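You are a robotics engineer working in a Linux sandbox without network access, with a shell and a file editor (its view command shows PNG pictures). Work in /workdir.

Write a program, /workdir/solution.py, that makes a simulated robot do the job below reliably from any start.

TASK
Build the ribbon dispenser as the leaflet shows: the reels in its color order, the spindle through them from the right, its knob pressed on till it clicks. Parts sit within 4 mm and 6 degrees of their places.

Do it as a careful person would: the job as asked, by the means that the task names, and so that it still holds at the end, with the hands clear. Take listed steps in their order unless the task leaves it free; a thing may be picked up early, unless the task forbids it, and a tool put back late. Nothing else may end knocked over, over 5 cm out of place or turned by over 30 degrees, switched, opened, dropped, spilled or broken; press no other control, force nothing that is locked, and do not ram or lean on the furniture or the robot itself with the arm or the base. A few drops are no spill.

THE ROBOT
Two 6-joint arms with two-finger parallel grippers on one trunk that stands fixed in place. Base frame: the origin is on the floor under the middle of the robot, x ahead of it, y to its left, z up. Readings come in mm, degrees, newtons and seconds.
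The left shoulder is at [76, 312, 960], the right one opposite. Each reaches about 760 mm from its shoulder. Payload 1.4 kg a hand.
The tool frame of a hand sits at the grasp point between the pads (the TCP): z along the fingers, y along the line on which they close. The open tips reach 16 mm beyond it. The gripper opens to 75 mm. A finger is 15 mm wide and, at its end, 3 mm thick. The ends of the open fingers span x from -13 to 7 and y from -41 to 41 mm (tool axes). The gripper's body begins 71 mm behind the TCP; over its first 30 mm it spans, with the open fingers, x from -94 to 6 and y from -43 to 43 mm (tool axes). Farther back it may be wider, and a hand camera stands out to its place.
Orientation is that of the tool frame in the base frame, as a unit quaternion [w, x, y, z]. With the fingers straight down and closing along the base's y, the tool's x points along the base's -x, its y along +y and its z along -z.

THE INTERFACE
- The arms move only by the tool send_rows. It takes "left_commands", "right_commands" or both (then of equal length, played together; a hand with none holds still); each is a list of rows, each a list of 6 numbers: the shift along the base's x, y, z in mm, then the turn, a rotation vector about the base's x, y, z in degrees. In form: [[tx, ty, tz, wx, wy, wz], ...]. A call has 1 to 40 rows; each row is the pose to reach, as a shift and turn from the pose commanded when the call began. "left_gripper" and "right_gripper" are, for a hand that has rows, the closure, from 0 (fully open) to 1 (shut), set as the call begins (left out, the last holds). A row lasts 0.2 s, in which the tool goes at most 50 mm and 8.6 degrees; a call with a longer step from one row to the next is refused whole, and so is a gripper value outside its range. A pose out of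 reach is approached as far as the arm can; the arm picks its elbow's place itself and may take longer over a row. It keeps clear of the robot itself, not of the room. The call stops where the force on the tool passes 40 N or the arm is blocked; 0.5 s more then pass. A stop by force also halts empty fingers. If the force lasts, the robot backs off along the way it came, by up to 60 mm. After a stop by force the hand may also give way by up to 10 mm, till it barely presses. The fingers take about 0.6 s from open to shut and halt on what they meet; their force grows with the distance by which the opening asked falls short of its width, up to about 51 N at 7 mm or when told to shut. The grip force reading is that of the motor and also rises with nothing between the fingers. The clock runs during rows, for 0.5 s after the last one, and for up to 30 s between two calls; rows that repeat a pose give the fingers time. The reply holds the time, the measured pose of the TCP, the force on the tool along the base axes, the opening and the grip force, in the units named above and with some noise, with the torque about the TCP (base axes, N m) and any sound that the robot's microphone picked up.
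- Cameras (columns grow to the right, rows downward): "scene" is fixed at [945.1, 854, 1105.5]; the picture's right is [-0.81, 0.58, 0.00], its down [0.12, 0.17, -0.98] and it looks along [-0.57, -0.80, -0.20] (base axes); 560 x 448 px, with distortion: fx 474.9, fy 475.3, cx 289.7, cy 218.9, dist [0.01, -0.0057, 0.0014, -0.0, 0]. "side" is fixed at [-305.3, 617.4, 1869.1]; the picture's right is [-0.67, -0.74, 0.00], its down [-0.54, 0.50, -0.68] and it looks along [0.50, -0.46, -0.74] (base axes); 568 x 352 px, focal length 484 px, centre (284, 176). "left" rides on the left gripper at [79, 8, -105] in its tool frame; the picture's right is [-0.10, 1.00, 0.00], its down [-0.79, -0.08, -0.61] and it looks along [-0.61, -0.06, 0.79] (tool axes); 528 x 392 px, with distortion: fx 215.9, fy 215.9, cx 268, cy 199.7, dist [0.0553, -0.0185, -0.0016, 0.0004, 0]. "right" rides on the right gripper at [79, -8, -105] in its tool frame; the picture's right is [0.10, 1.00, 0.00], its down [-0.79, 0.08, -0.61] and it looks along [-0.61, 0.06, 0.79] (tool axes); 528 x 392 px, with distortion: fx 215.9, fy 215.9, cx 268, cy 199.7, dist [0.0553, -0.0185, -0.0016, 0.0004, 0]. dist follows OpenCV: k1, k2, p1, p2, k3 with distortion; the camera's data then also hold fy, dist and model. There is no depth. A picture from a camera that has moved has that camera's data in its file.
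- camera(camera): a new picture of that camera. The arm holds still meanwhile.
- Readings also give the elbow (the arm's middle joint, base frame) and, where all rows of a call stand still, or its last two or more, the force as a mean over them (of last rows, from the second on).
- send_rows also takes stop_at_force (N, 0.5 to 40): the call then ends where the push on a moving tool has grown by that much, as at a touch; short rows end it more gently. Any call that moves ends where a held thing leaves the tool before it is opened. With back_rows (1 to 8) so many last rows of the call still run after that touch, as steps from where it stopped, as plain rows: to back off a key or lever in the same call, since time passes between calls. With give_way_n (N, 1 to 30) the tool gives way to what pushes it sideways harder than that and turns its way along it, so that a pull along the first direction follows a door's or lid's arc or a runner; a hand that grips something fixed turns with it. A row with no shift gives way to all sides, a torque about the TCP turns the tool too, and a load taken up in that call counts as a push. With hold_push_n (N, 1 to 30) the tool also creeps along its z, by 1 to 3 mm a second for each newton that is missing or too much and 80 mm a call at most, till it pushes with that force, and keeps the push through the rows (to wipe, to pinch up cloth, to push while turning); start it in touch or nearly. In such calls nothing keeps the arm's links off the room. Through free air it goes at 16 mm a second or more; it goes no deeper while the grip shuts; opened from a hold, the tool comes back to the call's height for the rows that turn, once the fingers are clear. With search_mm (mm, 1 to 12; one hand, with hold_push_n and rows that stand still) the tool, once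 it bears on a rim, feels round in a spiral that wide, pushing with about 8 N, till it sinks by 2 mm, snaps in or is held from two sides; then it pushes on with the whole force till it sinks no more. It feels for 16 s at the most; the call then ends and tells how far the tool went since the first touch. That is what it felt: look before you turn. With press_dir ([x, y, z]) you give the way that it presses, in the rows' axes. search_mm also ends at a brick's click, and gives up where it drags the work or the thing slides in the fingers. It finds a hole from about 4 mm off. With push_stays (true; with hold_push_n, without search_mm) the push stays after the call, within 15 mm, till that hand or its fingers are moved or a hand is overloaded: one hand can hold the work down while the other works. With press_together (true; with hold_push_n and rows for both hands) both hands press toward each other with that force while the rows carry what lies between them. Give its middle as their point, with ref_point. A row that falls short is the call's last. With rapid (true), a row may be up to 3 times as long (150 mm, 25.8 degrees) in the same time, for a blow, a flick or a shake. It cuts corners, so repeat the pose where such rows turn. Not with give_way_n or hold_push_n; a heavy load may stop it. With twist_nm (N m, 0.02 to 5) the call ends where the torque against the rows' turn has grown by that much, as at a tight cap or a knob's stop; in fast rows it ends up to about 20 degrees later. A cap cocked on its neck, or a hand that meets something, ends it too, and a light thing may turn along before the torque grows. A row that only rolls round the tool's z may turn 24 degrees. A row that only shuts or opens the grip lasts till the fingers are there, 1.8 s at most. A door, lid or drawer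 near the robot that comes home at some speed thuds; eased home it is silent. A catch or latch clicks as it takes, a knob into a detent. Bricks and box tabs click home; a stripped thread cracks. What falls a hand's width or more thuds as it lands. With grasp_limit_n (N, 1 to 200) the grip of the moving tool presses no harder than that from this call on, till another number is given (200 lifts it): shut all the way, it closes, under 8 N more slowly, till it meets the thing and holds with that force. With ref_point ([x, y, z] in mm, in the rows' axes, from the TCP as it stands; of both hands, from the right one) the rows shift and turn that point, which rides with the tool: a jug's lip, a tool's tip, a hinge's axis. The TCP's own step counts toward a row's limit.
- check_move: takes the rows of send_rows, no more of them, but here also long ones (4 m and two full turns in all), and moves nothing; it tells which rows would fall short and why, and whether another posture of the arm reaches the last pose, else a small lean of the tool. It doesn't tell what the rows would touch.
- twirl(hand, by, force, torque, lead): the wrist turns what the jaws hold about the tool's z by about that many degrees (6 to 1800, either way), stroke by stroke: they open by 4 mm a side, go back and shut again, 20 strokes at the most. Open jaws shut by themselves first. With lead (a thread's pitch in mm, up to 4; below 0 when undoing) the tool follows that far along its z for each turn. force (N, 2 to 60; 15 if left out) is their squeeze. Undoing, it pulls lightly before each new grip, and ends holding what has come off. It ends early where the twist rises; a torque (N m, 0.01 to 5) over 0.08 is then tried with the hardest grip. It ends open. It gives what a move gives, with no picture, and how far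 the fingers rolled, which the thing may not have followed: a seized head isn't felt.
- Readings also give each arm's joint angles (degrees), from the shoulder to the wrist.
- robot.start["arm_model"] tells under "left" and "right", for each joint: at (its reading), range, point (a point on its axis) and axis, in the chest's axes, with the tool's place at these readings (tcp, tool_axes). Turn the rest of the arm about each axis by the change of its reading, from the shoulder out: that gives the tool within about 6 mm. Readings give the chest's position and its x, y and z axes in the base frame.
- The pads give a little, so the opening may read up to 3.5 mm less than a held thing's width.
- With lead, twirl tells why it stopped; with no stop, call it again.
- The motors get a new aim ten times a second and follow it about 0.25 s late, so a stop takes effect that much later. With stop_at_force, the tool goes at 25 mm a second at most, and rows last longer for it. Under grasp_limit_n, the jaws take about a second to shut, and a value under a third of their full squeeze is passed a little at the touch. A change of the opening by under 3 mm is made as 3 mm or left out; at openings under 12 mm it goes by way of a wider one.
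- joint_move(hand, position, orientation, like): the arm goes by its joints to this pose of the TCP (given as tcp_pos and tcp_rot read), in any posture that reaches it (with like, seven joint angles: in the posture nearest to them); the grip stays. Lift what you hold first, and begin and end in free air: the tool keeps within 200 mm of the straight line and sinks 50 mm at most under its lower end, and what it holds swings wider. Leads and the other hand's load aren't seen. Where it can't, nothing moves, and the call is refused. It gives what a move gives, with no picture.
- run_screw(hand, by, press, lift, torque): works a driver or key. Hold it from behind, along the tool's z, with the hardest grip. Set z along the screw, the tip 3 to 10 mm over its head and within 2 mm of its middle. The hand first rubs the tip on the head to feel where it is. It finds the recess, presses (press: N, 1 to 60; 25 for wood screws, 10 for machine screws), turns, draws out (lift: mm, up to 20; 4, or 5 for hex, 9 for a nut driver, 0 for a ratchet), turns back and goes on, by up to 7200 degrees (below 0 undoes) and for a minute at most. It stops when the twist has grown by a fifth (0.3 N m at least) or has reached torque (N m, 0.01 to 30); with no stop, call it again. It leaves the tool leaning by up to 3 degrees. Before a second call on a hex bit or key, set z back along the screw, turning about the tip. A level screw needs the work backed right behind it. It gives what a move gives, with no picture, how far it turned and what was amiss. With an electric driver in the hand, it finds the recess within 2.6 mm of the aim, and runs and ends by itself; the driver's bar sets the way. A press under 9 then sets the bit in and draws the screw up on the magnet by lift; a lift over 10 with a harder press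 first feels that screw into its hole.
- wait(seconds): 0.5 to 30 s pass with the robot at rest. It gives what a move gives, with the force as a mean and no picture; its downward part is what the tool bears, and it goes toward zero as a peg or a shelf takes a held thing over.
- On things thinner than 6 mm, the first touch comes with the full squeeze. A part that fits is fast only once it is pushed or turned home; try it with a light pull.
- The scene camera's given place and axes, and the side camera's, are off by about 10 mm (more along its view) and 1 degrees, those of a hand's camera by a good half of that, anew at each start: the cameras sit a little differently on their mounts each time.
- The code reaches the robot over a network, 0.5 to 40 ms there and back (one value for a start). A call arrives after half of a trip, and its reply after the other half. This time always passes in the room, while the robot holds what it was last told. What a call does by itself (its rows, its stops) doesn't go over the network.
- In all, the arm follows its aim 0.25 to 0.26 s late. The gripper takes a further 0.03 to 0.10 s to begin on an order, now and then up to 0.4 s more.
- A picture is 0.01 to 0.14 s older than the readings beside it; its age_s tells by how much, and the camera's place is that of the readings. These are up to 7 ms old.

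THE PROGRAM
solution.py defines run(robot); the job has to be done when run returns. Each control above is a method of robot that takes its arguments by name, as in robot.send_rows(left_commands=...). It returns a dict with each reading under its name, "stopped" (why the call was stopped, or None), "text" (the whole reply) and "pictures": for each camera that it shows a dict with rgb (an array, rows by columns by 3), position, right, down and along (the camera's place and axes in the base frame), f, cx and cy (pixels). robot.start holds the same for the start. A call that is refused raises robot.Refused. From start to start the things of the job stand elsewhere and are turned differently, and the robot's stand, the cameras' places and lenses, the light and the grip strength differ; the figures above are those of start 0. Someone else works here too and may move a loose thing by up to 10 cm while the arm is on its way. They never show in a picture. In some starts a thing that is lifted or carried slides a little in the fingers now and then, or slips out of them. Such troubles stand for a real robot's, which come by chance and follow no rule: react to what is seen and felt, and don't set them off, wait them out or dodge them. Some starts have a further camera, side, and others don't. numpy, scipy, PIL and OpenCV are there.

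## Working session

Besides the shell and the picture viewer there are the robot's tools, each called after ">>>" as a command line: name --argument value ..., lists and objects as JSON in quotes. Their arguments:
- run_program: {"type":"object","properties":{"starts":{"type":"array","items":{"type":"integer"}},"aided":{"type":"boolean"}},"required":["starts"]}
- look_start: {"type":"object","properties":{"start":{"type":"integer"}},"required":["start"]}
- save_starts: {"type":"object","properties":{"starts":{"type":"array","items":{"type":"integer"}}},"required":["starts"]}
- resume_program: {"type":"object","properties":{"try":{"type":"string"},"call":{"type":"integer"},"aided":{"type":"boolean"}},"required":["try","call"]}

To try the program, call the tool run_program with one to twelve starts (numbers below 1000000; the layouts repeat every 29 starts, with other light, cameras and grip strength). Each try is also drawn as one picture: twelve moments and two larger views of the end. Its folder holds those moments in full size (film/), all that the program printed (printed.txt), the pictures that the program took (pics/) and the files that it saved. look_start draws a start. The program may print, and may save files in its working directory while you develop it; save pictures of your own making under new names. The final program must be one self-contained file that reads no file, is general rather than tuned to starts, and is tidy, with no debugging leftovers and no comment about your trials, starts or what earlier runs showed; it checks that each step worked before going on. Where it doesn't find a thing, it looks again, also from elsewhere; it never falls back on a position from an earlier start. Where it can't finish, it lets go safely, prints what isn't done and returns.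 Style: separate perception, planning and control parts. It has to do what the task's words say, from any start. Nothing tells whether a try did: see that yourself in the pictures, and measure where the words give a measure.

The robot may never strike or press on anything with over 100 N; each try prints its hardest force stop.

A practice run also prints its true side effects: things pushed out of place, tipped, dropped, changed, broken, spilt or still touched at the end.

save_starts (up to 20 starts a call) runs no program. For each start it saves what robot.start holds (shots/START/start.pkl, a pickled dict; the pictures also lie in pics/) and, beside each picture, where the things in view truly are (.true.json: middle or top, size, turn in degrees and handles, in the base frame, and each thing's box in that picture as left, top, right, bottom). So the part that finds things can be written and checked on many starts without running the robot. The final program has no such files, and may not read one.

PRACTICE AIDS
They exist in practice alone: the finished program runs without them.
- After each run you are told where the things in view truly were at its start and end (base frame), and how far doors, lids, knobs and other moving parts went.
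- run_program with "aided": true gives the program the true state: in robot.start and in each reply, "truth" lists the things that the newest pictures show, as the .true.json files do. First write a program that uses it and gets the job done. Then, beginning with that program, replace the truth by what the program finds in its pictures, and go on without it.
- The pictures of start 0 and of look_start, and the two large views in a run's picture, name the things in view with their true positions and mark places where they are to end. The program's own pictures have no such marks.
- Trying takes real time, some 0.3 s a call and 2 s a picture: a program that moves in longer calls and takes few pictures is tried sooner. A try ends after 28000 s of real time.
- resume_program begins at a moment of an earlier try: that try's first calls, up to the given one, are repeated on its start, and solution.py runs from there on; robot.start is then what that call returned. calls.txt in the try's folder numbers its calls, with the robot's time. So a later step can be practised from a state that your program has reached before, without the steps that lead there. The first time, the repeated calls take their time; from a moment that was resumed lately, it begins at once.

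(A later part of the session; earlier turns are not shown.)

```bash
cd /workdir; cat src/g_search.py src/g_watch.py src/h_planning.py
```

```text
def agreement(shape, T, pictures, others):
    """How well the pictures' colours agree with a shape at a pose (-1 to 1), and how much of it they show."""
    points, normals = apply(T, shape.skin - 0.8 * shape.normal), shape.normal @ T[:3, :3].T
    total = seen = 0
    for picture in pictures:
        facing = (unit(origin(picture.pose) - points) * normals).sum(1)
        rows = np.flatnonzero(facing > 0.25)
        rows = rows[in_sight(picture, points[rows] + 2.5 * normals[rows], others)]
        says = AFFINITY[shape.colour[rows], picture.lookup(picture.colours, picture.project(points[rows]))]
        total += facing[rows] @ np.where(shape.colour[rows] == COLOURS.index("grey"), np.maximum(says, -0.3), says)
        seen += facing[rows].sum()
    return total / max(seen, 1), seen / len(points)


class Search:
    """Looks for one kind of part among the pixels that no known thing explains, in whatever pose it lies."""

    FIELD = np.mgrid[-200:320:7, -520:480:7, 0:1].reshape(3, -1).T.astype(float)
    LEVELS = (-3, 8, 18, 35, 55)
    RIM = [(Shape([(box(x, y, [TABLE_TOP, 0]), "wood")], skin_step=60), np.eye(4)) for s in (1, -1) for x, y in
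           [([154 * s, 160 * s], [y, y + 120]) for y in range(-420, 420, 120)] + [([x, x + 80], [414 * s, 420 * s]) for x in range(-160, 160, 80)]]

    def __init__(self, kind, pictures, known):
        self.kind, self.pictures, self.known = kind, pictures, known
        self.random = np.random.default_rng(len(pictures))
        shape = kind.shape
        main, rest = np.flatnonzero(shape.colour == kind.colour), np.flatnonzero(shape.colour != kind.colour)
        self.rows = np.r_[self.random.permutation(main)[:70], self.random.permutation(rest)[:50]]
        self.layer = (shape.colour[self.rows] != kind.colour).astype(int)
        self.marked = shape.skin[main]
        self.evidence = [self._evidence(picture) for picture in pictures]

    def _evidence(self, picture):
        """What each pixel says for the part's colour and for grey. Known things and wide areas of one colour say nothing."""
        free = ~picture.covered(self.known + picture.hands + self.RIM)
        layers = []
        for colour, size in ((self.kind.colour, norm(self.marked.std(0))), (COLOURS.index("grey"), 15)):
            says = (AFFINITY[colour][picture.colours] * free).astype(np.float32)
            around = cv2.blur(cv2.blur((says > 0).astype(np.float32), (int(3 * size),) * 2), (int(3 * size),) * 2)
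            layers.append(np.where(says > 0, says * np.clip(2 - 2.5 * around, 0, 1), says))
        return np.dstack(layers + [free.astype(np.float32)])

    def _shown(self, k, points):
        """The evidence of one picture at points of the board frame, and whether it has any."""
        picture = self.pictures[k]
        local = apply(inverse(picture.pose), points)
        uv = picture.pixels(local)
        inside = picture.inside(uv) & (norm(local[..., :2]) < 1.7 * local[..., 2]) & (local[..., 2] < 600)
        return picture.lookup(self.evidence[k], uv) * inside[..., None]

    def seeds(self):
        """Points of space that have the part's colour in most of the pictures that show them."""
        points = np.vstack([self.FIELD + z * EZ for z in self.LEVELS])
        points = points[(LEAFLET.distance(points) > 0) & ((points[:, 2] < 20) | (abs(points[:, :2]) < MAT_HALF).all(1))]
        evidence = sum(self._shown(k, points) for k in range(len(self.pictures)))
        share = evidence[:, 0] / (evidence[:, 2] + 1.5)
        best = np.argsort(-share)[:1500]
        return points[best[share[best] > max(0.1, 0.4 * share.max())]]

    def scores(self, poses):
        shape = self.kind.shape
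        points = apply(poses, (shape.skin - 0.8 * shape.normal)[self.rows])
        normals = shape.normal[self.rows] @ np.swapaxes(poses[:, :3, :3], 1, 2)
        total = np.zeros(len(poses))
        for k, picture in enumerate(self.pictures):
            rows = np.flatnonzero(self._shown(k, points[:, ::20])[..., 2].any(1))
            says = self._shown(k, points[rows])[:, np.arange(len(self.rows)), self.layer]
            total[rows] += (np.maximum((unit(origin(picture.pose) - points[rows]) * normals[rows]).sum(-1), 0) * says).sum(1)
        floor = np.where((abs(points[..., :2]) < MAT_HALF + 6).all(-1), 0, TABLE_TOP)
        lowest = (points[..., 2] - floor).min(1)
        unlikely = np.clip(np.maximum(-lowest - 1, (lowest - 3) / 20) / 10, 0, 0.5) + (LEAFLET.distance(origin(poses)) < -10)
        return total - abs(total) * unlikely

    def guesses(self, seeds, count=2500):
        random, rests = self.random, self.kind.rests
        poses = turn(EZ, random.uniform(0, 360, count)) @ rests[random.integers(len(rests), size=count)]
        loose = random.random((count, 1)) < 0.3
        poses = nudged(poses, random.normal(size=(count, 6)) * [0, 0, 0, 15, 15, 0] * loose)
        marks = apply(poses, self.marked[random.integers(len(self.marked), size=(count, 1))])[:, 0]
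        return shifted(poses, (seeds[random.integers(len(seeds), size=count)] - marks) * np.where(loose, 1, [1, 1, 0]))

    def candidates(self):
        """A few unlike poses that explain the colours best."""
        seeds = self.seeds()
        if not len(seeds):
            return []
        poses = self.guesses(seeds)
        scores = self.scores(poses)
        poses = self._varied(poses[np.argsort(-scores)[:900]], 32, 0.4)
        lever = 60 / self.kind.shape.radius
        for size in (7, 5, 4, 3.5, 3, 2, 1.5, 1):
            steps = self.random.normal(size=(len(poses), 30, 6)) * size * [1, 1, 0.5, lever, lever, lever]
            steps *= self.random.random(steps.shape) < 0.6
            steps[:, 0] = 0
            if size == 4:
                steps = np.outer(np.arange(0, 360, 3), np.r_[0 * EZ, EZ]) + 0 * steps[:, :1]
            tries = nudged(poses[:, None], steps)
            scores = self.scores(tries.reshape(-1, 4, 4)).reshape(len(poses), -1)
            poses = self._varied(tries[np.arange(len(poses)), scores.argmax(1)][np.argsort(-scores.max(1))], 10 + int(3 * size), 0.05)
        return self._varied(poses, 10, 0.3)

    def _varied(self, poses, count, share):
        """The first of some poses that differ by a share of the part's size; no one place may take many of them."""
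        shape, kept = self.kind.shape, []
        most = count // 2 if shape.radius > 50 else count // 5
        for T in poses:
            near = [other for other in kept if norm(apply(other, shape.middle) - apply(T, shape.middle)) < 2.5 * min(shape.radius, 40)]
            if len(kept) < count and len(near) < most and all(apart(self.kind, T, other) > share * min(shape.radius, 40) for other in near):
                kept.append(T)
        return np.array(kept)

    def best(self, last_seen=None):
        """The pose that colours and edges both bear out best, or None."""
        found = []
        for T in list(self.candidates()) + ([] if last_seen is None else [last_seen]):
            pictures = nearest_pictures(self.pictures, self.kind.shape, T, self.known)
            found += findings(self.kind, T, pictures, self.known) if pictures else []
        if not found:
            return None
        best = most_likely(found)
        starts = [best.pose @ pose(step) for step in np.vstack([np.eye(3), -np.eye(3)]) * 5]
        for T in starts + [best.pose @ turn(axis, 90) for axis in (EX, EY, -EX) if self.kind is KNOB_KIND]:
            found += findings(self.kind, T, best.pictures, self.known, (2, 1.2, 0.7))
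        best = most_likely(found)
        if not best.sure or best.support < 0.42:
            return None
        T = facing(self.kind, best.pose, self.pictures, self.known)
        return most_likely(findings(self.kind, T, best.pictures, self.known, (1.2, 0.7))).pose


class Finding:
    """A part's fit under one belief, and how well the pictures bear it out. A likelier belief gets a head start."""

    def __init__(self, kind, T, pictures, others, prior, head_start=0.0, blurs=(3, 2, 1.2, 0.7)):
        fit = Fit(kind.shape, T, pictures, others, prior, blurs)
        self.pose, self.pictures, self.support = fit.pose, pictures, fit.support
        self.colours, self.seen = agreement(kind.shape, fit.pose, pictures, others)
        self.worth = (self.colours + 2 * self.support) * self.seen ** 0.1 + head_start
        self.sure = self.seen > 0.05 and (self.colours > 0.2 and self.support > 0.35 or self.colours > 0 and self.support > 0.55)


def most_likely(found):
    return max(found, key=lambda finding: finding.worth)


def unmoved(kind, axes=np.eye(3), scale=1):
    """The belief that a part is within a millimetre of where it was."""
    return stiffness(np.repeat([1, 57 / kind.shape.radius], 3) * scale, axes)


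def findings(kind, T, pictures, others, blurs=(3, 2, 1.2, 0.7)):
    """Fits of a part that no hand holds: in any pose near T, and resting level."""
    level = stiffness([5, 5, 0.05, 0.05, 0.05, 8])
    if kind is BASE_KIND:
        return [Finding(kind, pose(origin(T) * [1, 1, 0], frame(EZ, T[:3, 1])), pictures, others, level, 0, blurs)]
    free = Finding(kind, T, pictures, others, stiffness([5, 5, 2, 5, 5, 8]), 0, blurs)
    return [free] + [Finding(kind, rest, pictures, others, level, 0.15, blurs) for rest in rests_near(kind, free.pose)]


def seat_finding(kind, T, home, way_in, pictures, others):
    """The fit of a part that its seat guides, so that it can only have slid along its way in."""
    start = shifted(kind.nearest(home, T), way_in * (way_in @ (origin(T) - origin(home))))
    prior = unmoved(kind)
    prior[:3, :3] -= 0.95 * np.outer(way_in, way_in)
    return Finding(kind, start, pictures, others, prior, 0.25)


def held_finding(kind, T, tool, pictures, others):
    """The likeliest fit of a held part, which may have slid or turned between the pads. One picture alone is easily misread."""
    slid, lead = stiffness([4, 1.5, 4, 3, 8, 3], tool), 0.03 if len(pictures) > 1 else 0.2
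    steady = Finding(kind, T, pictures, others, unmoved(kind, tool, [1, 0.7, 1, 0.7, 1, 0.7]), 0.07 + lead)
    best = most_likely([steady, Finding(kind, T, pictures, others, slid)])
    slides = [pose(step * axis) for axis in (EX, EZ) for step in (-4, 4)] + [turn(EY, angle * 50 / max(kind.shape.radius, 50)) for angle in (-7, 7)]
    for _ in range(4):
        starts = tool @ np.array(slides) @ inverse(tool) @ best.pose
        other = most_likely([Finding(kind, start, pictures, others, slid, blurs=(2, 1.2, 0.7)) for start in starts])
        if other.worth < best.worth + lead * best.sure:
            break
        best = other
    return best


def hole_contrast(T, pictures, others, depth, radius):
    """How much darker the middle of a face across a part's z is than a ring round it; None if no picture shows it."""
    normal = T[:3, 2] * np.sign(depth)
    middle, ring = (apply(T, circle(r, depth, 8)) for r in (1.2, radius))
    contrasts = []
    for picture in pictures:
        if unit(origin(picture.pose) - middle[0]) @ normal > 0.35 and in_sight(picture, middle + 3 * normal, others).all():
            dark, light = (np.median(picture.sample(picture.smooth, picture.project(points)[None]).mean(2)) + 5 for points in (middle, ring))
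            contrasts.append(np.log(light / dark))
    return np.median(contrasts) if contrasts else None


def facing(kind, T, pictures, others):
    """Of two poses with nearly the same outline, the right one: by the knob's hole, and as the posts stand in their holders."""
    if kind is KNOB_KIND:
        pictures = nearest_pictures(pictures, KNOB, T, others)
        ends = [hole_contrast(T, pictures, others, depth, 7.5) for depth in (-10, 10)]
        votes = [0 if contrast is None else contrast - 0.15 for contrast in ends]
        return T @ turn(EX, 180) if votes[1] > votes[0] else T
    if kind is POST_KIND and T[2, 2] > 0.7 and T[1, 1] < 0:
        return T @ turn(EZ, 180)
    return T


def apart(kind, A, B):
    """How far the farthest corner of a part lies from where it would at the other pose."""
    corners = kind.shape.corners[::1 + len(kind.shape.corners) // 24]
    return norm(apply(kind.nearest(A, B), corners) - apply(B, corners)).max()


def nearest_pictures(pictures, shape, T, others, count=5):
    """The pictures that show a thing largest."""
    points = apply(T, shape.sketch)
    worth = np.array([in_sight(p, points, others).mean() / norm(origin(p.pose) - points.mean(0)) ** 2 for p in pictures])
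    return [pictures[k] for k in np.argsort(-worth)[:count] if worth[k] > 0]


def rests_near(kind, T):
    """The poses near T in which a part would rest level on the mat or on the table beside it."""
    floor = 0 if (abs(apply(T, kind.shape.middle)[:2]) < MAT_HALF + 8).all() else TABLE_TOP
    rests = []
    if kind is SPINDLE_KIND and abs(origin(T) - origin(SPINDLE_ON_RESTS))[[0, 2]].max() < 6 and abs(T[1, 2]) > 0.99:
        return [pose([*T[:2, 3], SPINDLE_ON_RESTS[2, 3]], turn_onto(T[:3, 2], T[:3, 2] * [1, 1, 0]) @ T[:3, :3])]
    for rest in kind.rests:
        alike = T @ kind.symmetries
        up = (alike[:, :3, :3] @ rest[2, :3])[np.argmax(alike[:, 2, :3] @ rest[2, :3])]
        if kind.round:
            axis = T[:3, 2] * [1, 1, 0] if abs(rest[2, 2]) < 0.5 else 0 * EZ
            level = turn_onto(T[:3, 2], unit(axis) + EZ * rest[2, 2] * (1 if axis.any() else np.sign(T[2, 2] * rest[2, 2])))
        else:
            level = turn_onto(up, EZ)
        lever = kind.shape.radius * (0.4 if kind is KNOB_KIND else 1)
        if np.radians(norm(rotvec(level))) * lever < 14 and abs(T[2, 3] - rest[2, 3] - floor) < 6:
            rests.append(pose([*T[:2, 3], rest[2, 3] + floor], level @ T[:3, :3]))
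    return rests
class Watch:
    """Takes pictures, and keeps what is known of the arms and of the kit in step with them."""

    def __init__(self, rig, kit):
        self.rig, self.kit = rig, kit

    def calibrate(self, sights):
        """Finds the board and each arm's errors from the first sights, a list for each arm."""
        models = [arm.model for arm in self.rig.arms]
        costs = [model.calibrate(own) for model, own in zip(models, sights)]
        if min(len(model.samples) for model in models) < 3:
            raise GiveUp("the mat's grid is not found")
        for model, own, shift in zip(models, sights, agree_on_squares(models, costs)):
            model.shift_board(shift)
            for q, way, picture in own:
                picture.pose = shifted(picture.pose, shift) if picture.located else model.camera(q, way)
                picture.hands = hand_shapes(picture.pose @ inverse(model.mount), 75, False)

    def look(self, arm):
        sight = self.rig.sight(arm)
        picture, other = sight.picture, self.rig.other(arm)
        locate(picture, arm.model.camera(sight.q, sight.way))
        if picture.located:
            arm.model.learn(sight)
        picture.hands = hand_shapes(arm.tool(), arm.opening, False) + [body[:2] for body in arm_bodies(other, other.q, other.opening)]
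        return picture

    def search(self, part, pictures):
        """Looks for a part that no hand holds anywhere in the pictures; tells whether it is found."""
        T = Search(part.kind, pictures, self.kit.things(part)).best(part.lies)
        if T is not None:
            self.kit.put(part, T if part.lies is None or part is not self.kit.base else part.kind.nearest(T, part.lies))
        return T is not None

    def follow(self, part, pictures):
        """Brings a part's pose up to date, in the hand if it is held; tells whether it is still about where it was."""
        kind, T, others = part.kind, part.pose, self.kit.things(part)
        if part.holder:
            tool = part.holder.tool()
            best = held_finding(kind, T, tool, pictures, others)
        else:
            found = findings(kind, T, pictures, others)
            found += [Finding(kind, T, pictures, others, unmoved(kind), 0.1)] * (part is not self.kit.base)
            if part is not self.kit.base and self.kit.guided(part):
                found.append(seat_finding(kind, T, self.kit.home(part), self.kit.way_in(part), pictures, others))
            if not most_likely(found).sure:
                found += [finding for step in (EX, -EX, EY, -EY) for finding in findings(kind, shifted(T, 6 * step), pictures, others)]
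            best = most_likely(found)
        if best.sure and part.holder:
            part.in_hand = inverse(tool) @ kind.nearest(best.pose, T)
        elif best.sure:
            self.kit.put(part, kind.nearest(best.pose, T))
        return best.sure
# ======================================================================================
# Planning: keeping clear, routes, viewpoints, and how each part gets to its seat
# ======================================================================================

# A shape to keep clear of, with an extra margin for what is not known about it.
Obstacle = namedtuple("Obstacle", "shape pose margin")

BENCH = [Obstacle(Shape([(corners, "grey")], skin_step=400), np.eye(4), margin) for corners, margin in (
    (box([-160, 160], [-420, 420], [-60, 0]), 0), (box([-215, 900], [-900, 900], [-90, TABLE_TOP]), 0),
    (box([0, 500], [460, 900], [TABLE_TOP, 90]), 5), (box([230, 600], [-900, -480], [TABLE_TOP, 15]), 0))] + [Obstacle(LEAFLET, np.eye(4), 3)]
TRUNK = Shape([(box([-200, 140], [-400, 400], [780, 860]), "grey")]
              + [(lathe((35, 860), (35, 1000), count=8) + [60, 300 * side, 0], "grey") for side in (1, -1)], skin_step=200)
FAR = 30.0


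def aimed(place, yaw=0, tilt=0, roll=0):
    """A tool pose with the fingers down, tilted away from the robot, swung round by yaw and rolled about the fingers."""
    return shifted(turn(EZ, yaw) @ turn(EY, -tilt) @ turn(EZ, roll) @ turn(EY, 180), place)


def backed(tool, distance):
    return tool @ pose(-distance * EZ)


def hand_bodies(tool, opening):
    """The shapes of a hand; what lies farther from the fingertips is less sure to be where it is meant to be."""
    return [Obstacle(shape, T, 0 if shape in FINGERS.values() else 6) for shape, T in hand_shapes(tool, opening)]


def arm_bodies(arm, q, opening, load=None, as_read=False):
    """The shapes of an arm at one set of joint angles or at many, with a part in its hand.

    as_read places them as the robot's own guard against its other arm does: by the readings, in its base frame.
    """
    frames = chain(arm.side, q) if as_read else arm.model.frames(q)
    tool = frames[..., 6, :, :]
    links = [Obstacle(WRIST_LINK, frames[..., 3, :, :], 6), Obstacle(FOREARM_LINK, frames[..., 2, :, :], 6)]
    return hand_bodies(tool, opening) + links + ([Obstacle(load.shape, tool @ load.in_hand, 0)] if load else [])


def clearance(bodies, obstacles):
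    """For bodies that each have a stack of poses: how far they keep from the obstacles at each, up to about FAR."""
    count = len(bodies[0].pose)
    gaps = np.full(count, FAR)
    middles = np.array([apply(body.pose, [body.shape.middle])[:, 0] for body in bodies])
    reach = np.array([body.shape.radius + body.margin for body in bodies])[:, None]
    for shape, T, margin in obstacles if count else ():
        back = inverse(T)
        least = shape.distance(apply(back, middles), 400.0) - reach - margin
        for k in np.flatnonzero((least < gaps).any(1)):
            rows = np.flatnonzero((least[k] < gaps) & (gaps > -4))
            if len(rows):
                margins = margin + bodies[k].margin
                distances = shape.distance(apply(back @ bodies[k].pose[rows], bodies[k].shape.cloud), FAR + margins)
                gaps[rows] = np.minimum(gaps[rows], distances.min(1) - margins)
    return gaps


def shortfall(value, least, wanted):
    """A cost that is nothing from the wanted value up, grows below it, and is endless under the least."""
    return np.where(value < least, np.inf, 3 * np.clip((wanted - value) / (wanted - least), 0, 1) ** 2)


class Planner:
    """Plans moves for the rig's arms among the things of the kit."""

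    def __init__(self, rig, kit):
        self.rig, self.kit = rig, kit
        self.random = np.random.default_rng(0)

    def obstacles(self, arm, *without):
        """What an arm has to keep clear of, but for the other arm and some parts. Seated reels give a little."""
        parts = [part for part in [self.kit.base] + self.kit.parts if part.lies is not None and not part.holder and part not in without]
        return ([Obstacle(part.shape, part.lies, -3 if part.seated and part in self.kit.reels else 0) for part in parts]
                + [Obstacle(shape, np.eye(4), 0) for shape in FIXTURES] + BENCH + [Obstacle(TRUNK, arm.model.stand, 14)])

    def other_arm(self, arm, margin=6, later=(), as_read=False):
        """The other arm's shapes as it stands, and at joint angles that it will have later."""
        other = self.rig.other(arm)
        return [body._replace(margin=body.margin + margin) for q in [other.q, *later]
                for body in arm_bodies(other, q, other.opening, None if as_read else other.load, as_read)]

    def gauge(self, arm, margin=6, later=()):
        """A function that gives the arm's clearance from everything for a stack of joint angles."""
        obstacles, guarded = self.obstacles(arm) + self.other_arm(arm, margin, later), self.other_arm(arm, margin, later, True)
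        near = origin(chain(-arm.side, self.rig.other(arm).q)[6])

        def gaps(q):
            result = clearance(arm_bodies(arm, q, arm.opening, arm.load), obstacles)
            rows = (norm(origin(chain(arm.side, q)[:, 6]) - near) > 90) & (result > -4)
            result[rows] = np.minimum(result[rows], clearance(arm_bodies(arm, q[rows], arm.opening, as_read=True), guarded))
            return result
        return gaps

    def rest(self, arm):
        """Joint angles at which an arm is out of the way."""
        return joints_for(arm.side, aimed([300, 380 * arm.side, 1020], 0, 15))[0]

    def _leg_is_clear(self, arm, start, end, gaps, ends):
        """Whether a straight line in joint space keeps clear; near the route's ends it needs no more room than they have."""
        tools = chain(arm.side, np.linspace(start, end, 5))[:, 6]
        count = int(max(norm(np.diff(origin(tools), axis=0)).sum() / 14, abs(end - start).max() / 4)) + 2
        q = np.linspace(start, end, count)
        places = origin(arm.model.frames(q)[:, 6])
        return (gaps(q) >= np.min([np.minimum(gap - 1 + 0.1 * norm(places - place), 16) for place, gap in ends], 0)).all()

    def route(self, arm, goal):
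        """Corners in joint space of a clear way to the goal, or None."""
        gaps, both = self.gauge(arm), np.array([arm.q, goal])
        tools = arm.model.frames(both)[:, 6]
        ends = list(zip(origin(tools), gaps(both)))
        if ends[1][1] < -2:
            return None

        def beside(k):
            poses = np.array([shifted(backed(tools[k], back), up * EZ) for back, up in ((0, 40), (40, 20), (0, 90), (60, 80), (30, 160))])
            return [[]] + [[q] for q in arm.model.joints_for(poses)[arm.model.room(poses) > 2]]

        middles = both.mean(0) + self.random.normal(size=(25, 6)) * [20, 20, 20, 30, 25, 40]
        middles = [[q] for q in np.vstack([self.rest(arm), middles]) if joint_room(q) > 5]
        ways = [first + middle + last + [goal] for first in beside(0) for last in beside(1) for middle in [[]] + middles]
        ways.sort(key=lambda way: abs(np.diff([arm.q] + way, axis=0) * [3, 3, 3, 1, 1, 0.5]).max(1).sum() + 15 * len(way))
        known = {}
        for way in ways:
            legs = [(a.tobytes() + b.tobytes(), a, b) for a, b in zip([arm.q] + way, way)]
            if all(known.get(key, True) for key, _, _ in legs) and len(known) < 250:
                for key, a, b in legs:
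                    if key not in known:
                        known[key] = self._leg_is_clear(arm, a, b, gaps, ends)
                    if not known[key]:
                        break
                else:
                    return way
        return None

    def viewpoints(self, arm, points, hiding, beside=(), downward=40, later=()):
        """Joint angles, best first, from which an arm's camera sees these points near and from another side than the eyes beside."""
        middle = points.mean(0)
        size = norm(points - middle).max()
        azimuth, height, distance = np.radians(np.mgrid[0:360:15, 15:80:12, 0:3].reshape(3, -1))
        distance = max(185, 2.2 * size) + np.degrees(distance) * 55
        outward = np.c_[np.cos(azimuth) * np.cos(height), np.sin(azimuth) * np.cos(height), np.sin(height)]
        eyes = middle + outward * distance[:, None]
        offs = np.array([turn(EZ, roll) @ turn(EY, aside) @ turn(EX, -off) for roll in (0, -35, 35) for aside in (0, -18, 18) for off in (17, 26)])
        tools = pose(eyes, frame(-outward, EZ))[:, None] @ offs @ inverse(arm.model.mount)
        room = arm.model.room(tools)
        cost = shortfall(room, 4, 12) / 6 + np.log(distance / 185)[:, None] * 2 + ((np.degrees(height) - downward) / 35)[:, None] ** 2
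        cost += np.linspace(0, 0.2, len(offs))
        gaps = self.gauge(arm, 20, later)
        for shape, T, margin in self.obstacles(arm) + self.other_arm(arm, 20, later):
            cost[shape.distance(apply(inverse(T), eyes), 100.0) < 45 + margin] = np.inf
        for k in np.flatnonzero(np.isfinite(cost).any(1)):
            hidden = np.zeros(len(points), bool)
            for shape, T in hiding:
                hidden |= shape.hides(apply(inverse(T), eyes[k]), apply(inverse(T), points), 2)
            alike = max([1 - np.sin(np.radians(angle_between(outward[k], eye - middle))) for eye in beside], default=0)
            cost[k] += 4 * hidden.mean() + 2.5 * alike + 0.1 * np.argsort(np.argsort(cost[k]))
        order = np.argsort(cost, axis=None)[:min(np.isfinite(cost).sum(), 2400)]
        for first in range(0, len(order), 60):
            q = arm.model.joints_for(tools.reshape(-1, 4, 4)[order[first:first + 60]])
            yield from q[gaps(q) > 14]
```

```bash
cd /workdir; cat src/i_transfer.py
```

```text
# An arm with one of its grasps on a part, and what it costs to come by it or to finish with it.
Hold = namedtuple("Hold", "arm grasp cost")

STAND_OFF = 45.0
LIFT = 30.0
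STROKE = 60.0


def open_width(grasp, spare=22):
    return min(grasp.width + spare, 75)


def lowest_point(tools, opening):
    return np.min([apply(T, shape.corners)[..., 2].min(1) - margin for shape, T, margin in hand_bodies(tools, opening)], 0)


class Transfer:
    """Chooses how a part gets to its seat: with one grasp, or changed from hand to hand or by way of the mat."""

    def __init__(self, planner, part):
        self.planner, self.part, self.kind, self.kit = planner, part, part.kind, planner.kit
        self.arms = planner.rig.arms
        self.obstacles = {arm: planner.obstacles(arm, part) for arm in self.arms}
        self.grasps = [grasp._replace(tool=alike @ grasp.tool) for grasp in self.kind.grasps for alike in self.kind.symmetries]

    def _strain(self, arm, ways, openings, wanted=6.0, keep=None):
        """What it costs an arm to pass through each row of tool poses, for nearness to its joints' ends and to things."""
        cost = shortfall(arm.model.room(ways).min(1), 1.5, 11) + shortfall(origin(ways[:, 0] @ arm.model.mount)[:, 2], 10, 60)
        rows = np.argsort(cost)[:min(np.isfinite(cost).sum(), keep or len(cost))]
        cost[np.setdiff1d(np.arange(len(cost)), rows)] = np.inf
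        for step in range(ways.shape[1]):
            rows = rows[np.isfinite(cost[rows])]
            bodies = arm_bodies(arm, arm.model.joints_for(ways[rows, step]), openings[rows])
            cost[rows] += shortfall(clearance(bodies, self.obstacles[arm]), 0.5, wanted) / (1 + step)
        return cost

    def _take_cost(self, arm, tools, grasps):
        ways = np.stack([tools, backed(tools, STAND_OFF), shifted(tools, self.way_out())], 1)
        return self._strain(arm, ways, np.array([open_width(grasp) for grasp in grasps]))

    def way_out(self):
        """The shift that frees the part from where it lies: back along its way in if it is on that, else up."""
        way_in = self.kit.way_in(self.part)
        if self.kit.guided(self.part) and way_in[2] > -0.5:
            return -way_in * (self.kind.entry - self.kit.progress(self.part)[0] + 15)
        return LIFT * EZ

    def seat_way(self, tools):
        """For poses of the tool with the part at home: those, and the poses on the way in and after letting go."""
        way_in = self.kit.way_in(self.part)
        return np.stack([tools, shifted(tools, -way_in * (self.kind.entry + self.kind.lead)), shifted(tools, -way_in * self.kind.entry / 2),
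                         backed(tools, 30)], -3)

    def _seat_cost(self, arm, tools, grasps):
        return self._strain(arm, self.seat_way(tools), np.array([grasp.width + 4 for grasp in grasps]))

    def _holds(self, T, cost_of, grasps):
        """Each arm's best holds on the part at a pose, one for each grasp whatever the part's symmetry."""
        holds, count = [], len(self.kind.symmetries)
        grasps = [grasp._replace(tool=alike @ grasp.tool) for grasp in grasps for alike in self.kind.symmetries]
        for arm in self.arms:
            costs = cost_of(arm, T @ np.array([grasp.tool for grasp in grasps]), grasps) + [grasp.cost for grasp in grasps]
            best = costs.reshape(-1, count).argmin(1) + np.arange(0, len(grasps), count)
            holds += [Hold(arm, grasps[k], costs[k]) for k in best if np.isfinite(costs[k])]
        return holds

    def _alike(self, holds):
        """The best of the holds that only the part's symmetry tells apart."""
        best = {}
        for hold in sorted(holds, key=lambda hold: hold.cost):
            best.setdefault((hold.arm, self._family(hold.grasp)), hold)
        return list(best.values())

    def _family(self, grasp):
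        return min(tuple(np.round(T[:3].ravel(), 1) + 0.0) for T in self.kind.symmetries @ grasp.tool)

    def _spread(self, holds):
        return [hold._replace(grasp=hold.grasp._replace(tool=T)) for hold in holds for T in self.kind.symmetries @ hold.grasp.tool]

    def seat_for(self, arm, grasp):
        """The best pose of the tool with the part at home, and its cost."""
        tools = self.kit.home(self.part) @ self.kind.symmetries @ grasp.tool
        costs = self._seat_cost(arm, tools, [grasp] * len(tools))
        return tools[np.argmin(costs)], costs.min()

    def hold_in_seat(self, arm):
        """The best grasp for one arm on the part where it lies, without taking it away."""
        tools = self.part.lies @ np.array([grasp.tool for grasp in self.grasps])
        costs = self._strain(arm, np.stack([tools, backed(tools, STAND_OFF)], 1), np.array([open_width(grasp) for grasp in self.grasps]))
        costs += [grasp.cost for grasp in self.grasps] + 2 * (1 - tools[:, :3, 2] @ self.part.lies[:3, 2])
        if not np.isfinite(costs).any():
            raise Setback(f"the {self.part.name} can't be held in its seat")
        return self.grasps[np.argmin(costs)]

    def _air_stations(self, count=1500):
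        """Poses of the part at which it may change hands, low over the mat, and their costs."""
        random = self.planner.random
        places = apply(self.arms[0].model.stand, random.uniform([340, -130, 749 + 95], [470, 130, 749 + 200], (count, 3)))
        places[:, 0] = np.clip(places[:, 0], -100, 20)
        poses = pose(places, Rotation.random(count, rng=random).as_matrix())
        return poses, places[:, 2] / 200 + 6 * (self.kind is KNOB_KIND)

    def _mat_stations(self):
        """Poses in which the part may be laid on a free piece of the mat, and their costs."""
        places = np.mgrid[-100:101:40, -320:321:40, 0:1].reshape(3, -1).T
        rests = self.kind.rests[:1] if self.part in self.kit.reels else self.kind.rests
        poses = (shifted(turn(EZ, np.arange(0, 360, 20.0))[:, None], places).reshape(-1, 1, 4, 4) @ rests).reshape(-1, 4, 4)
        poses = poses[(abs(apply(poses, self.kind.shape.corners[::5])[..., :2]) < MAT_HALF - 15).all((1, 2))]
        poses = poses[self.planner.random.permutation(len(poses))[:1500]]
        bench = {id(obstacle) for obstacle in BENCH}
        gaps = clearance([Obstacle(self.kind.shape, poses, 0)], [o for o in self.obstacles[self.arms[0]] if id(o) not in bench])
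        may_roll = self.kind.round & (abs(poses[:, 2, 2]) < 0.5)
        return poses[gaps > 15], (shortfall(gaps, 15, FAR) / 3 + 2.5 + 3 * may_roll)[gaps > 15]

    def spot_aside(self):
        """Where the held part can be let go of on the mat, or as near over it as the fingers allow."""
        arm, (stations, costs) = self.part.holder, self._mat_stations()
        tools = stations @ inverse(self.part.in_hand)
        raised = np.maximum(2 - lowest_point(tools, arm.opening + 16), 0)
        tools = shifted(tools, np.outer(raised, EZ))
        ways = np.stack([tools, backed(tools, STAND_OFF), shifted(tools, LIFT * EZ)], 1)
        costs = costs + raised / 2 + shortfall(arm.model.room(ways).min(1), 5, 16)
        rows = np.argsort(costs)[:40]
        costs = costs[rows] + self._strain(arm, ways[rows], np.full(len(rows), arm.opening + 16))
        if not np.isfinite(costs).any():
            raise Setback(f"no place is found to lay the {self.part.name} down")
        return tools[rows[np.argmin(costs)]] @ self.part.in_hand

    def _reach(self, holds, stations, air):
        """What each hold costs at each station as far as the joints and the mat tell."""
        table = np.zeros((len(holds), len(stations)))
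        for k, hold in enumerate(holds):
            tools = stations @ hold.grasp.tool
            table[k] = shortfall(hold.arm.model.room(tools), 5, 16)
            lowest = lowest_point(tools, hold.grasp.width + 10)
            table[k] += shortfall(lowest, 15, 35) if air else shortfall(lowest, 0.5, 4)
            table[k] += np.maximum((tools @ hold.arm.model.mount)[:, 2, 2] + 0.6, 0) * 2
        return table

    def _hands_apart(self, giver, takers):
        """What it costs to have one hand on the part while each of some others comes for it, or the first draws back."""
        tools = np.array([taker.grasp.tool for taker in takers])
        openings = np.array([open_width(taker.grasp) for taker in takers])
        held = hand_bodies(giver.grasp.tool, giver.grasp.width) + hand_bodies(backed(giver.grasp.tool, 10), open_width(giver.grasp, 14))[:2]
        gaps = clearance(hand_bodies(tools, openings), held)
        near = gaps > 0
        gaps[near] = np.minimum(gaps[near], clearance(hand_bodies(tools[near], np.array([t.grasp.width for t in takers])[near])[:2], held))
        return shortfall(gaps, 3, 18)

    def _station_cost(self, giver, taker, station, air):
        """The full cost of one change of hold."""
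        give, take = station @ giver.grasp.tool, station @ taker.grasp.tool
        raised = give if air else shifted(give, LIFT * EZ)
        cost = self._strain(giver.arm, np.array([[give, backed(give, STAND_OFF), raised]]), np.array([open_width(giver.grasp, 14)]), 20 if air else 6)
        raised = take if air else shifted(take, LIFT * EZ)
        cost += self._strain(taker.arm, np.array([[take, backed(take, STAND_OFF), raised]]), np.array([open_width(taker.grasp)]), 20 if air else 6)
        if air and np.isfinite(cost[0]):
            standing = arm_bodies(giver.arm, giver.arm.model.joints_for(give), giver.grasp.width)
            coming = arm_bodies(taker.arm, taker.arm.model.joints_for(np.array([take, backed(take, STAND_OFF)])), open_width(taker.grasp))
            cost += shortfall(clearance(coming[2:], standing[2:]).min(), 12, FAR)
            cost += shortfall(clearance([Obstacle(self.kind.shape, station[None], 0)], self.obstacles[giver.arm]), 15, FAR)
        return cost[0]

    def _changes(self, givers, takers):
        """The cheapest changes of hold at first sight, as (cost, giver, taker, station, in the air)."""
        options = []
        for air, (stations, costs) in ((True, self._air_stations()), (False, self._mat_stations())):
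            give, take = self._reach(givers, stations, air), None
            usable = np.isfinite(give).any(0)
            stations, costs, give = stations[usable], costs[usable], give[:, usable]
            take = self._reach(takers, stations, air) + np.array([taker.cost for taker in takers])[:, None]
            for giver, row in zip(givers, give):
                total = giver.cost + row + costs + take
                if air:
                    rows = [k for k, taker in enumerate(takers) if taker.arm is not giver.arm and np.isfinite(total[k]).any()]
                    apart_cost = np.full(len(takers), np.inf)
                    apart_cost[rows] = self._hands_apart(giver, [takers[k] for k in rows]) if rows else 0
                    total += apart_cost[:, None]
                for k, s in zip(*np.unravel_index(np.argsort(total, axis=None)[:12], total.shape)):
                    if np.isfinite(total[k, s]):
                        options.append((total[k, s], total[k, s] - row[s] - take[k, s] + takers[k].cost, giver, takers[k], stations[s], air))
        return sorted(options, key=lambda option: option[0])

    def _best_change(self, givers, takers):
        best = (np.inf,)
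        for k, (rough, fixed, giver, taker, station, air) in enumerate(self._changes(givers, takers)[:60] if givers and takers else ()):
            if rough < best[0] or k < 8:
                best = min(best, (max(rough, fixed + self._station_cost(giver, taker, station, air)), giver, taker, station, air), key=lambda b: b[0])
        return best

    def plan(self, changes=0):
        """The next hold and what follows it: (hold, None) to go straight to the seat, or (hold, (taker, station, in the air))."""
        part = self.part
        if part.holder:
            starts = [Hold(part.holder, part.grasp._replace(tool=inverse(part.in_hand)), 0)]
        else:
            starts = self._alike(self._holds(part.lies, self._take_cost, self.kind.grasps))
        if not starts:
            raise OutOfReach(f"the {part.name} can't be taken where it lies")
        finals = self._alike(self._holds(self.kit.home(part), self._seat_cost, [grasp for grasp in self.kind.grasps if grasp.final]))
        if part is self.kit.knob:
            finals = [hold for hold in finals if hold.arm.side > 0]
        seat_costs = {(hold.arm, self._family(hold.grasp)): hold.cost - hold.grasp.cost for hold in finals}
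        if part.holder:
            allowed = part.grasp.final and any(hold.arm is part.holder for hold in finals)
            direct = [(self.seat_for(*starts[0][:2])[1] if allowed else np.inf, starts[0])]
        else:
            direct = [(hold.cost + seat_costs.get((hold.arm, self._family(hold.grasp)), np.inf), hold) for hold in starts]
        cost, hold = min(direct, key=lambda option: option[0])
        if cost < 4.5 + 5 * changes:
            return hold, None, cost
        starts = sorted(starts, key=lambda hold: hold.cost)[:16]
        finals = sorted(finals, key=lambda hold: hold.cost)[:20]
        change = self._best_change(starts, self._spread(finals))
        if np.isfinite(cost) and cost < change[0] + 2:
            return hold, None, cost
        if not np.isfinite(change[0]):
            change = self._best_change(starts, self._spread(self._between(finals)))
        if not np.isfinite(change[0]):
            raise OutOfReach(f"no way is found for the {part.name}")
        return change[1], change[2:], change[0]

    def _strokes(self):
        """Places beside the part from which a level push moves it into free room: (place, direction, cost)."""
        shape, T = self.kind.shape, self.part.lies
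        points, normals, cloud = apply(T, shape.skin), shape.normal @ T[:3, :3].T, apply(T, shape.cloud)
        for k in self.planner.random.permutation(np.flatnonzero(abs(normals[:, 2]) < 0.5))[:120]:
            way, beside = -unit(normals[k] * [1, 1, 0]), (cloud - points[k]) * [1, 1, 0]
            top = cloud[norm(beside) < 9, 2].max()
            swept = cloud[norm(np.cross(beside, way)) < 22] + np.outer(np.linspace(0.1, 1, 8) * STROKE, way)[:, None]
            if top > 6.5 and all(other.distance(apply(inverse(at), swept)).min() > -2.5 for other, at in self.kit.things(self.part)):
                yield np.r_[points[k, :2], np.clip(top - 9, 3.5, 10)], way, max(11.5 - top, 0) / 2

    def raking(self):
        """An arm, and the tool's poses at both ends of a stroke in which its shut fingertips draw the part nearer."""
        best, strokes = (np.inf,), list(self._strokes())
        for arm in self.arms if strokes else ():
            shoulder, ways, costs = apply(arm.model.stand, [60, 300 * arm.side, 960]), [], []
            for place, way, cost in strokes:
                outward = unit((place - shoulder) * [1, 1, 0])
                yaw, tilt, roll, gap = np.array(list(itertools.product((-20, 0, 20), (0, 20, 32, 40, 46, 52), range(-90, 91, 30), (9, 16, 24)))).T
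                tools = aimed(0 * EZ, yaw + np.degrees(np.arctan2(outward[1], outward[0])), tilt, roll)
                tips = apply(tools, box([-4, 6], [-3, 3], [16]))
                tools = shifted(tools, place - np.outer(gap, way) - tips[np.arange(len(tips)), tips[..., 2].argmin(1)])
                ways.append(np.stack([tools, shifted(tools, np.outer(gap + STROKE, way)), shifted(tools, LIFT * EZ)], 1))
                leverage = abs(np.cross(place - origin(self.part.lies), way)[2])
                costs.append(cost + 6 * (way @ outward) + tilt / 25 + gap / 20 - leverage / 40 + shortfall(arm.model.room(ways[-1]).min(1), 1.5, 11))
            ways, costs = np.concatenate(ways), np.concatenate(costs)
            for rows in np.array_split(np.argsort(costs)[:min(np.isfinite(costs).sum(), 6000)], 12):
                if len(rows) and costs[rows[0]] < best[0]:
                    gaps = clearance(hand_bodies(ways[rows, 0], np.zeros(len(rows))), [Obstacle(self.kind.shape, self.part.lies, 0)])
                    total = costs[rows] + shortfall(gaps, 1.5, 4) + self._strain(arm, ways[rows], np.zeros(len(rows)), 3)
                    best = min(best, (total.min(), arm, *ways[rows[np.argmin(total)], :2]), key=lambda option: option[0])
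        if not np.isfinite(best[0]):
            raise Setback(f"the {self.part.name} can't be reached")
        return best[1:]

    def _between(self, finals):
        """Holds from which one more change leads to a final one."""
        picks = self.planner.random.permutation(len(self.kind.grasps))[:40]
        holds = [Hold(arm, self.kind.grasps[k], self.kind.grasps[k].cost) for arm in self.arms for k in picks]
        best = {}
        for rough, _, giver, *_ in self._changes(holds, self._spread(finals[:8])):
            best.setdefault(id(giver), giver._replace(cost=rough))
        return list(best.values())[:max(4, 100 // len(self.kind.symmetries))]
```

```bash
cd /workdir; cat src/m_control.py src/n_moving.py src/o_scouting.py
```

```text
# ======================================================================================
# Control: the joints are soft and stick, so commands lead them and readings close the loop.
# ======================================================================================


class Setback(Exception):
    """A step did not go as meant; looking again and planning anew may mend it."""


class OutOfReach(Setback):
    """No grasp leads on from where a part is."""


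class GiveUp(Exception):
    """The job can't be finished."""


def eased(start, end, count):
    share = (1 - np.cos(np.arange(1, count + 1) / count * np.pi)) / 2
    return start + np.outer(share, end - start)


class Arm:
    """One arm: its readings, where it truly is, and the commands that take it along a path of joint angles."""

    STIFFNESS = np.array([1.4, 1.4, 1.4, 0.17, 0.17, 0.17])
    FRICTION = np.array([0.48, 0.5, 1.0, 1.42, 1.08, 0.9])
    FRICTION_UNDER_LOAD = np.array([0, 0.135, 0.03, 0, 0, 0])
    SAG = np.array([0, -0.15, -0.15, 0, 0, 0])
    SCATTER = np.array([0.15, 0.15, 0.25, 0.22, 0.18, 0.18])

    def __init__(self, rig, name, reply):
        self.rig, self.name, self.side = rig, name, SIDES[name]
        self.model = ArmModel(self.side)
        self.q, self.way = read_joints(name, reply), np.zeros(6)
        self.command = self.q
        self.lag = np.zeros((2, 6))
        self.load = None
        self.read(reply)

    def read(self, reply):
        q = read_joints(self.name, reply)
        self.way = np.clip(self.way + (q - self.q) / 0.17, -1, 1)
        self.q, self.opening = q, reply[self.name + "_opening"]

    def tool(self):
        return self.model.frames(self.q, self.way)[6]

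    def jacobian(self, point):
        """How a point of the board frame that rides with the tool shifts and turns for a degree of each joint."""
        return twist(*joint_lines(self.side, self.model.frames(self.q, self.way)), point).T

    def bend(self, force, point):
        """By how much the command must lead the joints for the tool to push with this force at this point."""
        return np.degrees(self.jacobian(point)[:3].T @ force) / 1000 / self.STIFFNESS

    def resting(self, q):
        """The command under which joints at q feel no pull either way."""
        return q + self.SAG + self.lag.mean(0)

    def leading(self, q, way):
        """The command under which joints that move this way come to q."""
        band = self.FRICTION + self.FRICTION_UNDER_LOAD * abs(weight_torques(self.side, q))
        return self.resting(q) + way * (band + (self.lag[1] - self.lag[0]) / 2)

    def follow(self, path, free=True):
        """Goes along joint angles, one a row. In free air it learns from how far the joints end off."""
        path, start = np.array(path), self.q
        steps = np.diff(np.vstack([start, path]), axis=0)
        way = np.sign(steps) * np.clip(abs(steps) / 0.02, 0, 1)
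        commands = list(self.leading(path, way))
        self.rig.send({self: commands + 2 * commands[-1:] + [self.resting(path[-1])]})
        if free:
            short = np.clip(path[-1] - self.q, -0.6, 0.6)
            stuck = abs(self.q - start) < 0.04
            short = np.where(stuck, way[-1] * 0.4, short)
            self.lag += 0.3 * short * [way[-1] <= -1, way[-1] >= 1]
            self.lag = np.clip(self.lag, -1, 1)

    def swing(self, corners):
        """Goes by straight lines in joint space from corner to corner."""
        path = []
        for start, end in zip([self.q] + corners[:-1], corners):
            tools = chain(self.side, np.linspace(start, end, 5))[:, 6]
            length = norm(np.diff(origin(tools), axis=0)).sum()
            path += list(eased(start, end, int(max(length / 20, abs(end - start).max() / 4)) + 3))
        self.follow(path)

    def straight(self, start, target, step):
        """Joint angles along a straight line of the tool."""
        way = difference(target, start)
        tools = nudged(start, eased(0 * way, way, int(max(norm(way[:3]) / step, norm(way[3:]) * 2.5 / step)) + 2))
        if self.model.room(tools).min() < min(0.5, self.model.room(start) - 0.3):
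            raise Setback(f"the {self.name} arm can't follow a line")
        return self.model.joints_for(tools, self.way)

    def line(self, target, step=7.0, free=True):
        self.follow(self.straight(self.tool(), target, step), free)

    def _misses(self, target, points, metric):
        """The scaled misses of points that ride with the tool, and how each joint changes them."""
        tool = self.tool()
        here = apply(tool, points)
        miss = np.c_[apply(target, points) - here, np.tile(difference(target, tool)[3:], (len(here), 1))]
        scale = metric / np.sqrt(len(here))
        return (miss @ scale.T).ravel(), np.vstack([scale @ self.jacobian(point) for point in here])

    def miss(self, target, points, metric):
        return norm(self._misses(target, points, metric)[0])

    def inch(self, target, points, metric, free=True):
        """One small step toward a pose, by those few joints whose scatter is worth their help.

        points ride with the tool, and metric scales their misses and the turn so that 1 is good enough.
        Gives False, and stays, where the tool is there.
        """
        miss, J = self._misses(target, points, metric)
        if norm(miss) < 1:
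            return False
        best = (np.inf, None)
        for chosen in np.array(list(itertools.product((0, 1), repeat=6)))[1:]:
            step = np.linalg.solve((J * chosen).T @ (J * chosen) + 0.02 * np.eye(6), (J * chosen).T @ miss)
            left = norm(miss - J @ step) ** 2 + 0.5 * ((J * chosen * self.SCATTER) ** 2).sum()
            best = min(best, (left, step), key=lambda option: option[0])
        self.follow([self.q + best[1]], free)
        return True

    def settle(self, target, points, metric, tries=6):
        """Inches till the tool is at the pose; tells whether it got there. If not, it may be touching, and has learnt nothing."""
        lag = self.lag.copy()
        if all(self.inch(target, points, metric) for _ in range(tries)):
            self.lag = lag
            return False
        return True

    def stroke_for(self, point, direction):
        """The one joint that takes a point most nearly this way: its degrees for each mm gained, and the point's shift for that."""
        J = self.jacobian(point)
        gain = direction @ J[:3]
        k = np.argmax(abs(gain) / norm(J[:3].T) - 0.3 / np.maximum(abs(gain), 1e-3))
        return np.eye(6)[k] / gain[k], J[:3, k] / gain[k]

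    def relax(self):
        self.rig.send({self: [self.resting(self.q)] * 2})

    def grip(self, opening, force=200):
        self.rig.send({self: [self.command] * 3}, **{self.name + "_gripper": 1 - min(opening, 75) / 75, "grasp_limit_n": force})

    def jump(self, q):
        """A move by the robot's own joint planner, after which the command is known whatever it was."""
        tool = chain(self.side, q)[6]
        reply = self.rig.robot.joint_move(hand=self.name, position=origin(tool).tolist(), like=np.insert(q, 2, 0).tolist(),
                                          orientation=np.roll(Rotation.from_matrix(tool[:3, :3]).as_quat(), 1).tolist())
        self.command = q
        self.rig.read(reply)

    def rows(self, commands):
        return difference(chain(self.side, commands)[:, 6], chain(self.side, self.command)[6])


def tolerances(axes, shifts, turns):
    """A metric for Arm.inch: the misses that are good enough along and about these axes."""
    return np.kron(np.eye(2), axes[:3, :3].T) / np.r_[shifts, turns][:, None]


class Rig:
    """The robot's two arms and its calls."""

    def __init__(self, robot):
        self.robot = robot
        self.arms = [Arm(self, name, robot.start) for name in SIDES]
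        self.clicked = False

    def other(self, arm):
        return self.arms[arm is self.arms[0]]

    def read(self, reply):
        for arm in self.arms:
            arm.read(reply)
        self.clicked |= any("heard" in line and ("snap" in line or "click" in line) for line in reply["text"].splitlines())

    def send(self, commands, **options):
        """Plays joint commands, equally many for each arm named, in rows short enough to be taken."""
        paths = {arm: np.vstack([arm.command, path]) for arm, path in commands.items()}
        steps = [difference(tools[1:], tools[:-1]) for tools in (chain(arm.side, path)[:, 6] for arm, path in paths.items())]
        counts = np.max([np.maximum(norm(step[:, :3]) / 44, norm(step[:, 3:]) / 7.6) for step in steps], 0).astype(int) + 1
        paths = {arm: np.vstack([np.linspace(a, b, count + 1)[1:] for a, b, count in zip(path, path[1:], counts)])
                 for arm, path in paths.items()}
        for first in range(0, counts.sum(), 40):
            rows = {arm.name + "_commands": arm.rows(path[first:first + 40]).tolist() for arm, path in paths.items()}
            reply = self.robot.send_rows(**rows, **options)
            self.read(reply)
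            for arm, path in paths.items():
                arm.command = path[first:first + 40][-1]
            if reply["stopped"] or "out of reach" in reply["text"]:
                self._regain(paths)
                raise Setback(f"a move ended early ({reply['stopped'] or 'out of reach'})")

    def _regain(self, arms):
        for arm in arms:
            try:
                arm.jump(arm.q)
            except self.robot.Refused:
                arm.command = arm.q

    def sight(self, arm):
        return Sight(arm.q, arm.way, Picture(self.robot.camera(camera=arm.name)["pictures"][arm.name]))
class Mover:
    """Moves the arms through free air."""

    def __init__(self, planner):
        self.planner, self.rig = planner, planner.rig

    def travel(self, arm, q, alone=True):
        """Takes an arm to these joint angles; alone, the other arm is parked first if it is in the way."""
        other = self.rig.other(arm)
        if alone and clearance(arm_bodies(arm, q[None], arm.opening, arm.load), self.planner.other_arm(arm, 50))[0] < FAR:
            self.park(other)
        way = self.planner.route(arm, q)
        if way is None and alone:
            self.park(other)
            way = self.planner.route(arm, q)
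        if way is None:
            raise Setback(f"no clear way is found for the {arm.name} arm")
        arm.swing(way)

    def park(self, arm):
        rest = self.planner.rest(arm)
        if abs(arm.q - rest).max() > 3:
            self.travel(arm, rest, alone=False)

    def to_view(self, arm, points, hiding, beside=(), downward=40, later=()):
        """Takes an arm to where its camera sees these points well, while the other stays; tells whether it got there."""
        for q in itertools.islice(self.planner.viewpoints(arm, points, hiding, beside, downward, later), 6):
            way = self.planner.route(arm, q)
            if way is not None:
                arm.swing(way)
                return True
        return False

    def open_hand(self, arm, widest):
        """Opens the fingers as far toward the widest as there is room."""
        openings = np.arange(arm.opening + 5, max(widest, arm.opening + 5) + 1, 2.0)
        obstacles = self.planner.obstacles(arm, arm.load) + self.planner.other_arm(arm, 0)
        gaps = clearance(hand_bodies(np.array([arm.tool()] * len(openings)), openings)[:2], obstacles)
        arm.relax()
        arm.grip(openings[max(np.sum(np.minimum.accumulate(gaps) > 3) - 1, 0)])

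    def draw_back(self, arm, distance=STAND_OFF):
        """Takes the tool away from what it is near, along the clearest of a few straight lines."""
        tool = arm.tool()
        ways = unit([-tool[:3, 2], EZ - 2 * tool[:3, 2], EZ - tool[:3, 2] / 2, EZ, arm.side * EY, -EX])
        obstacles = self.planner.obstacles(arm) + self.planner.other_arm(arm, 0)
        costs = 0.3 * np.arange(len(ways))
        for k, way in enumerate(ways):
            tools = shifted(tool, np.outer(np.linspace(0.15, 1, 6) * distance, way))
            gaps = clearance(arm_bodies(arm, arm.model.joints_for(tools), arm.opening, arm.load), obstacles)
            costs[k] += np.maximum(4 - gaps, 0).mean() + 100 * (arm.model.room(tools).min() < min(0.5, arm.model.room(tool) - 0.3))
        arm.line(shifted(tool, distance * ways[np.argmin(costs)]), free=False)
class Scout:
    """Carries the cameras to where they find the board and the parts."""

    # Tool poses of the first look round: x, y, z, yaw, tilt and roll for the left arm, mirrored for the right.
    SURVEY = ((340, 280, 1000, 0, 15, 0), (400, 300, 960, 10, 30, 25), (400, 200, 930, -15, 35, 0), (420, 130, 920, -40, 35, 0),
              (430, 150, 920, 0, 45, 0), (430, 230, 930, -20, 10, -40), (430, 260, 930, -20, 10, 45), (400, 300, 930, -60, 30, 0),
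              (400, 380, 960, 0, 20, 0))
    # Places on the board that a search goes round.
    PLACES = np.array([(x, y, 0) for x in (-120, 20, 150) for y in (-380, -240, -90, 90, 240, 360)], float)

    def __init__(self, mover, watch):
        self.mover, self.watch, self.planner = mover, watch, mover.planner
        self.rig, self.kit = watch.rig, watch.kit

    def survey(self):
        """Finds the board, and in the same pictures all the parts that they show well."""
        for arm in self.rig.arms:
            arm.jump(self.planner.rest(arm))
        sights = []
        for arm in self.rig.arms:
            sights.append([])
            for x, y, z, yaw, tilt, roll in self.SURVEY:
                arm.swing([joints_for(arm.side, aimed([x, y * arm.side, z], yaw * arm.side, tilt, roll * arm.side))[0]])
                sights[-1].append(self.rig.sight(arm))
            arm.swing([self.planner.rest(arm)])
        self.watch.calibrate(sights)
        pictures = [sight.picture for own in sights for sight in own]
        kit = self.kit
        for part in [kit.base, kit.rail] + kit.posts + kit.reels + [kit.spindle, kit.knob]:
            self.watch.search(part, pictures)
        kit.knob.doubtful = kit.rail.doubtful = True
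        if all(post.lies is not None for post in kit.posts):
            kit.posts[0].lies, kit.posts[1].lies = sorted((post.lies for post in kit.posts), key=lambda T: T[1, 3])

    def pictures_of(self, points, count, *without):
        """Close pictures of some points from unlike sides, by whichever free arm is nearer."""
        pictures = []
        free = sorted((arm for arm in self.rig.arms if not arm.load), key=lambda arm: norm(apply(arm.model.stand, [60, 300 * arm.side, 960]) - points.mean(0)))
        for _ in range(count):
            for arm in free:
                if not self.rig.other(arm).load:
                    self.mover.park(self.rig.other(arm))
                if self.mover.to_view(arm, points, self.kit.things(*without), [origin(p.pose) for p in pictures], 55):
                    pictures.append(self.watch.look(arm))
                    break
        return pictures

    def inspect(self, part):
        """Looks at a part closely from two sides, and finds it anew in those pictures."""
        pictures = self.pictures_of(apply(part.lies, part.shape.sketch), 2, part)
        return bool(pictures) and self.watch.search(part, pictures)

    def inspect_held(self, part):
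        """Looks at a held part with the other hand's camera; tells whether it is found in the fingers."""
        arm = part.holder
        other, pictures = self.rig.other(arm), [self.watch.look(arm)]
        hiding = self.kit.things(part) + [body[:2] for body in arm_bodies(arm, arm.q, arm.opening)]
        for _ in range(2):
            if self.mover.to_view(other, apply(part.pose, part.shape.sketch), hiding, [origin(p.pose) for p in pictures], 30):
                pictures.append(self.watch.look(other))
        return self.watch.follow(part, pictures)

    def find(self, part, last_seen=None):
        """Looks for a part round where it was last seen, then all over the board."""
        start = np.zeros(3) if last_seen is None else origin(last_seen) * [1, 1, 0]
        places = self.PLACES[np.argsort(norm(self.PLACES - start))]
        pictures = []
        for place in ([] if last_seen is None else [start]) + list(places):
            part.lies = None
            pictures = pictures[-3:] + self.pictures_of(place + circle(70, 10, 8), 1, part)
            if pictures and self.watch.search(part, pictures) and self.inspect(part):
                return
        part.lies = None
        raise GiveUp(f"the {part.name} is not found")
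```

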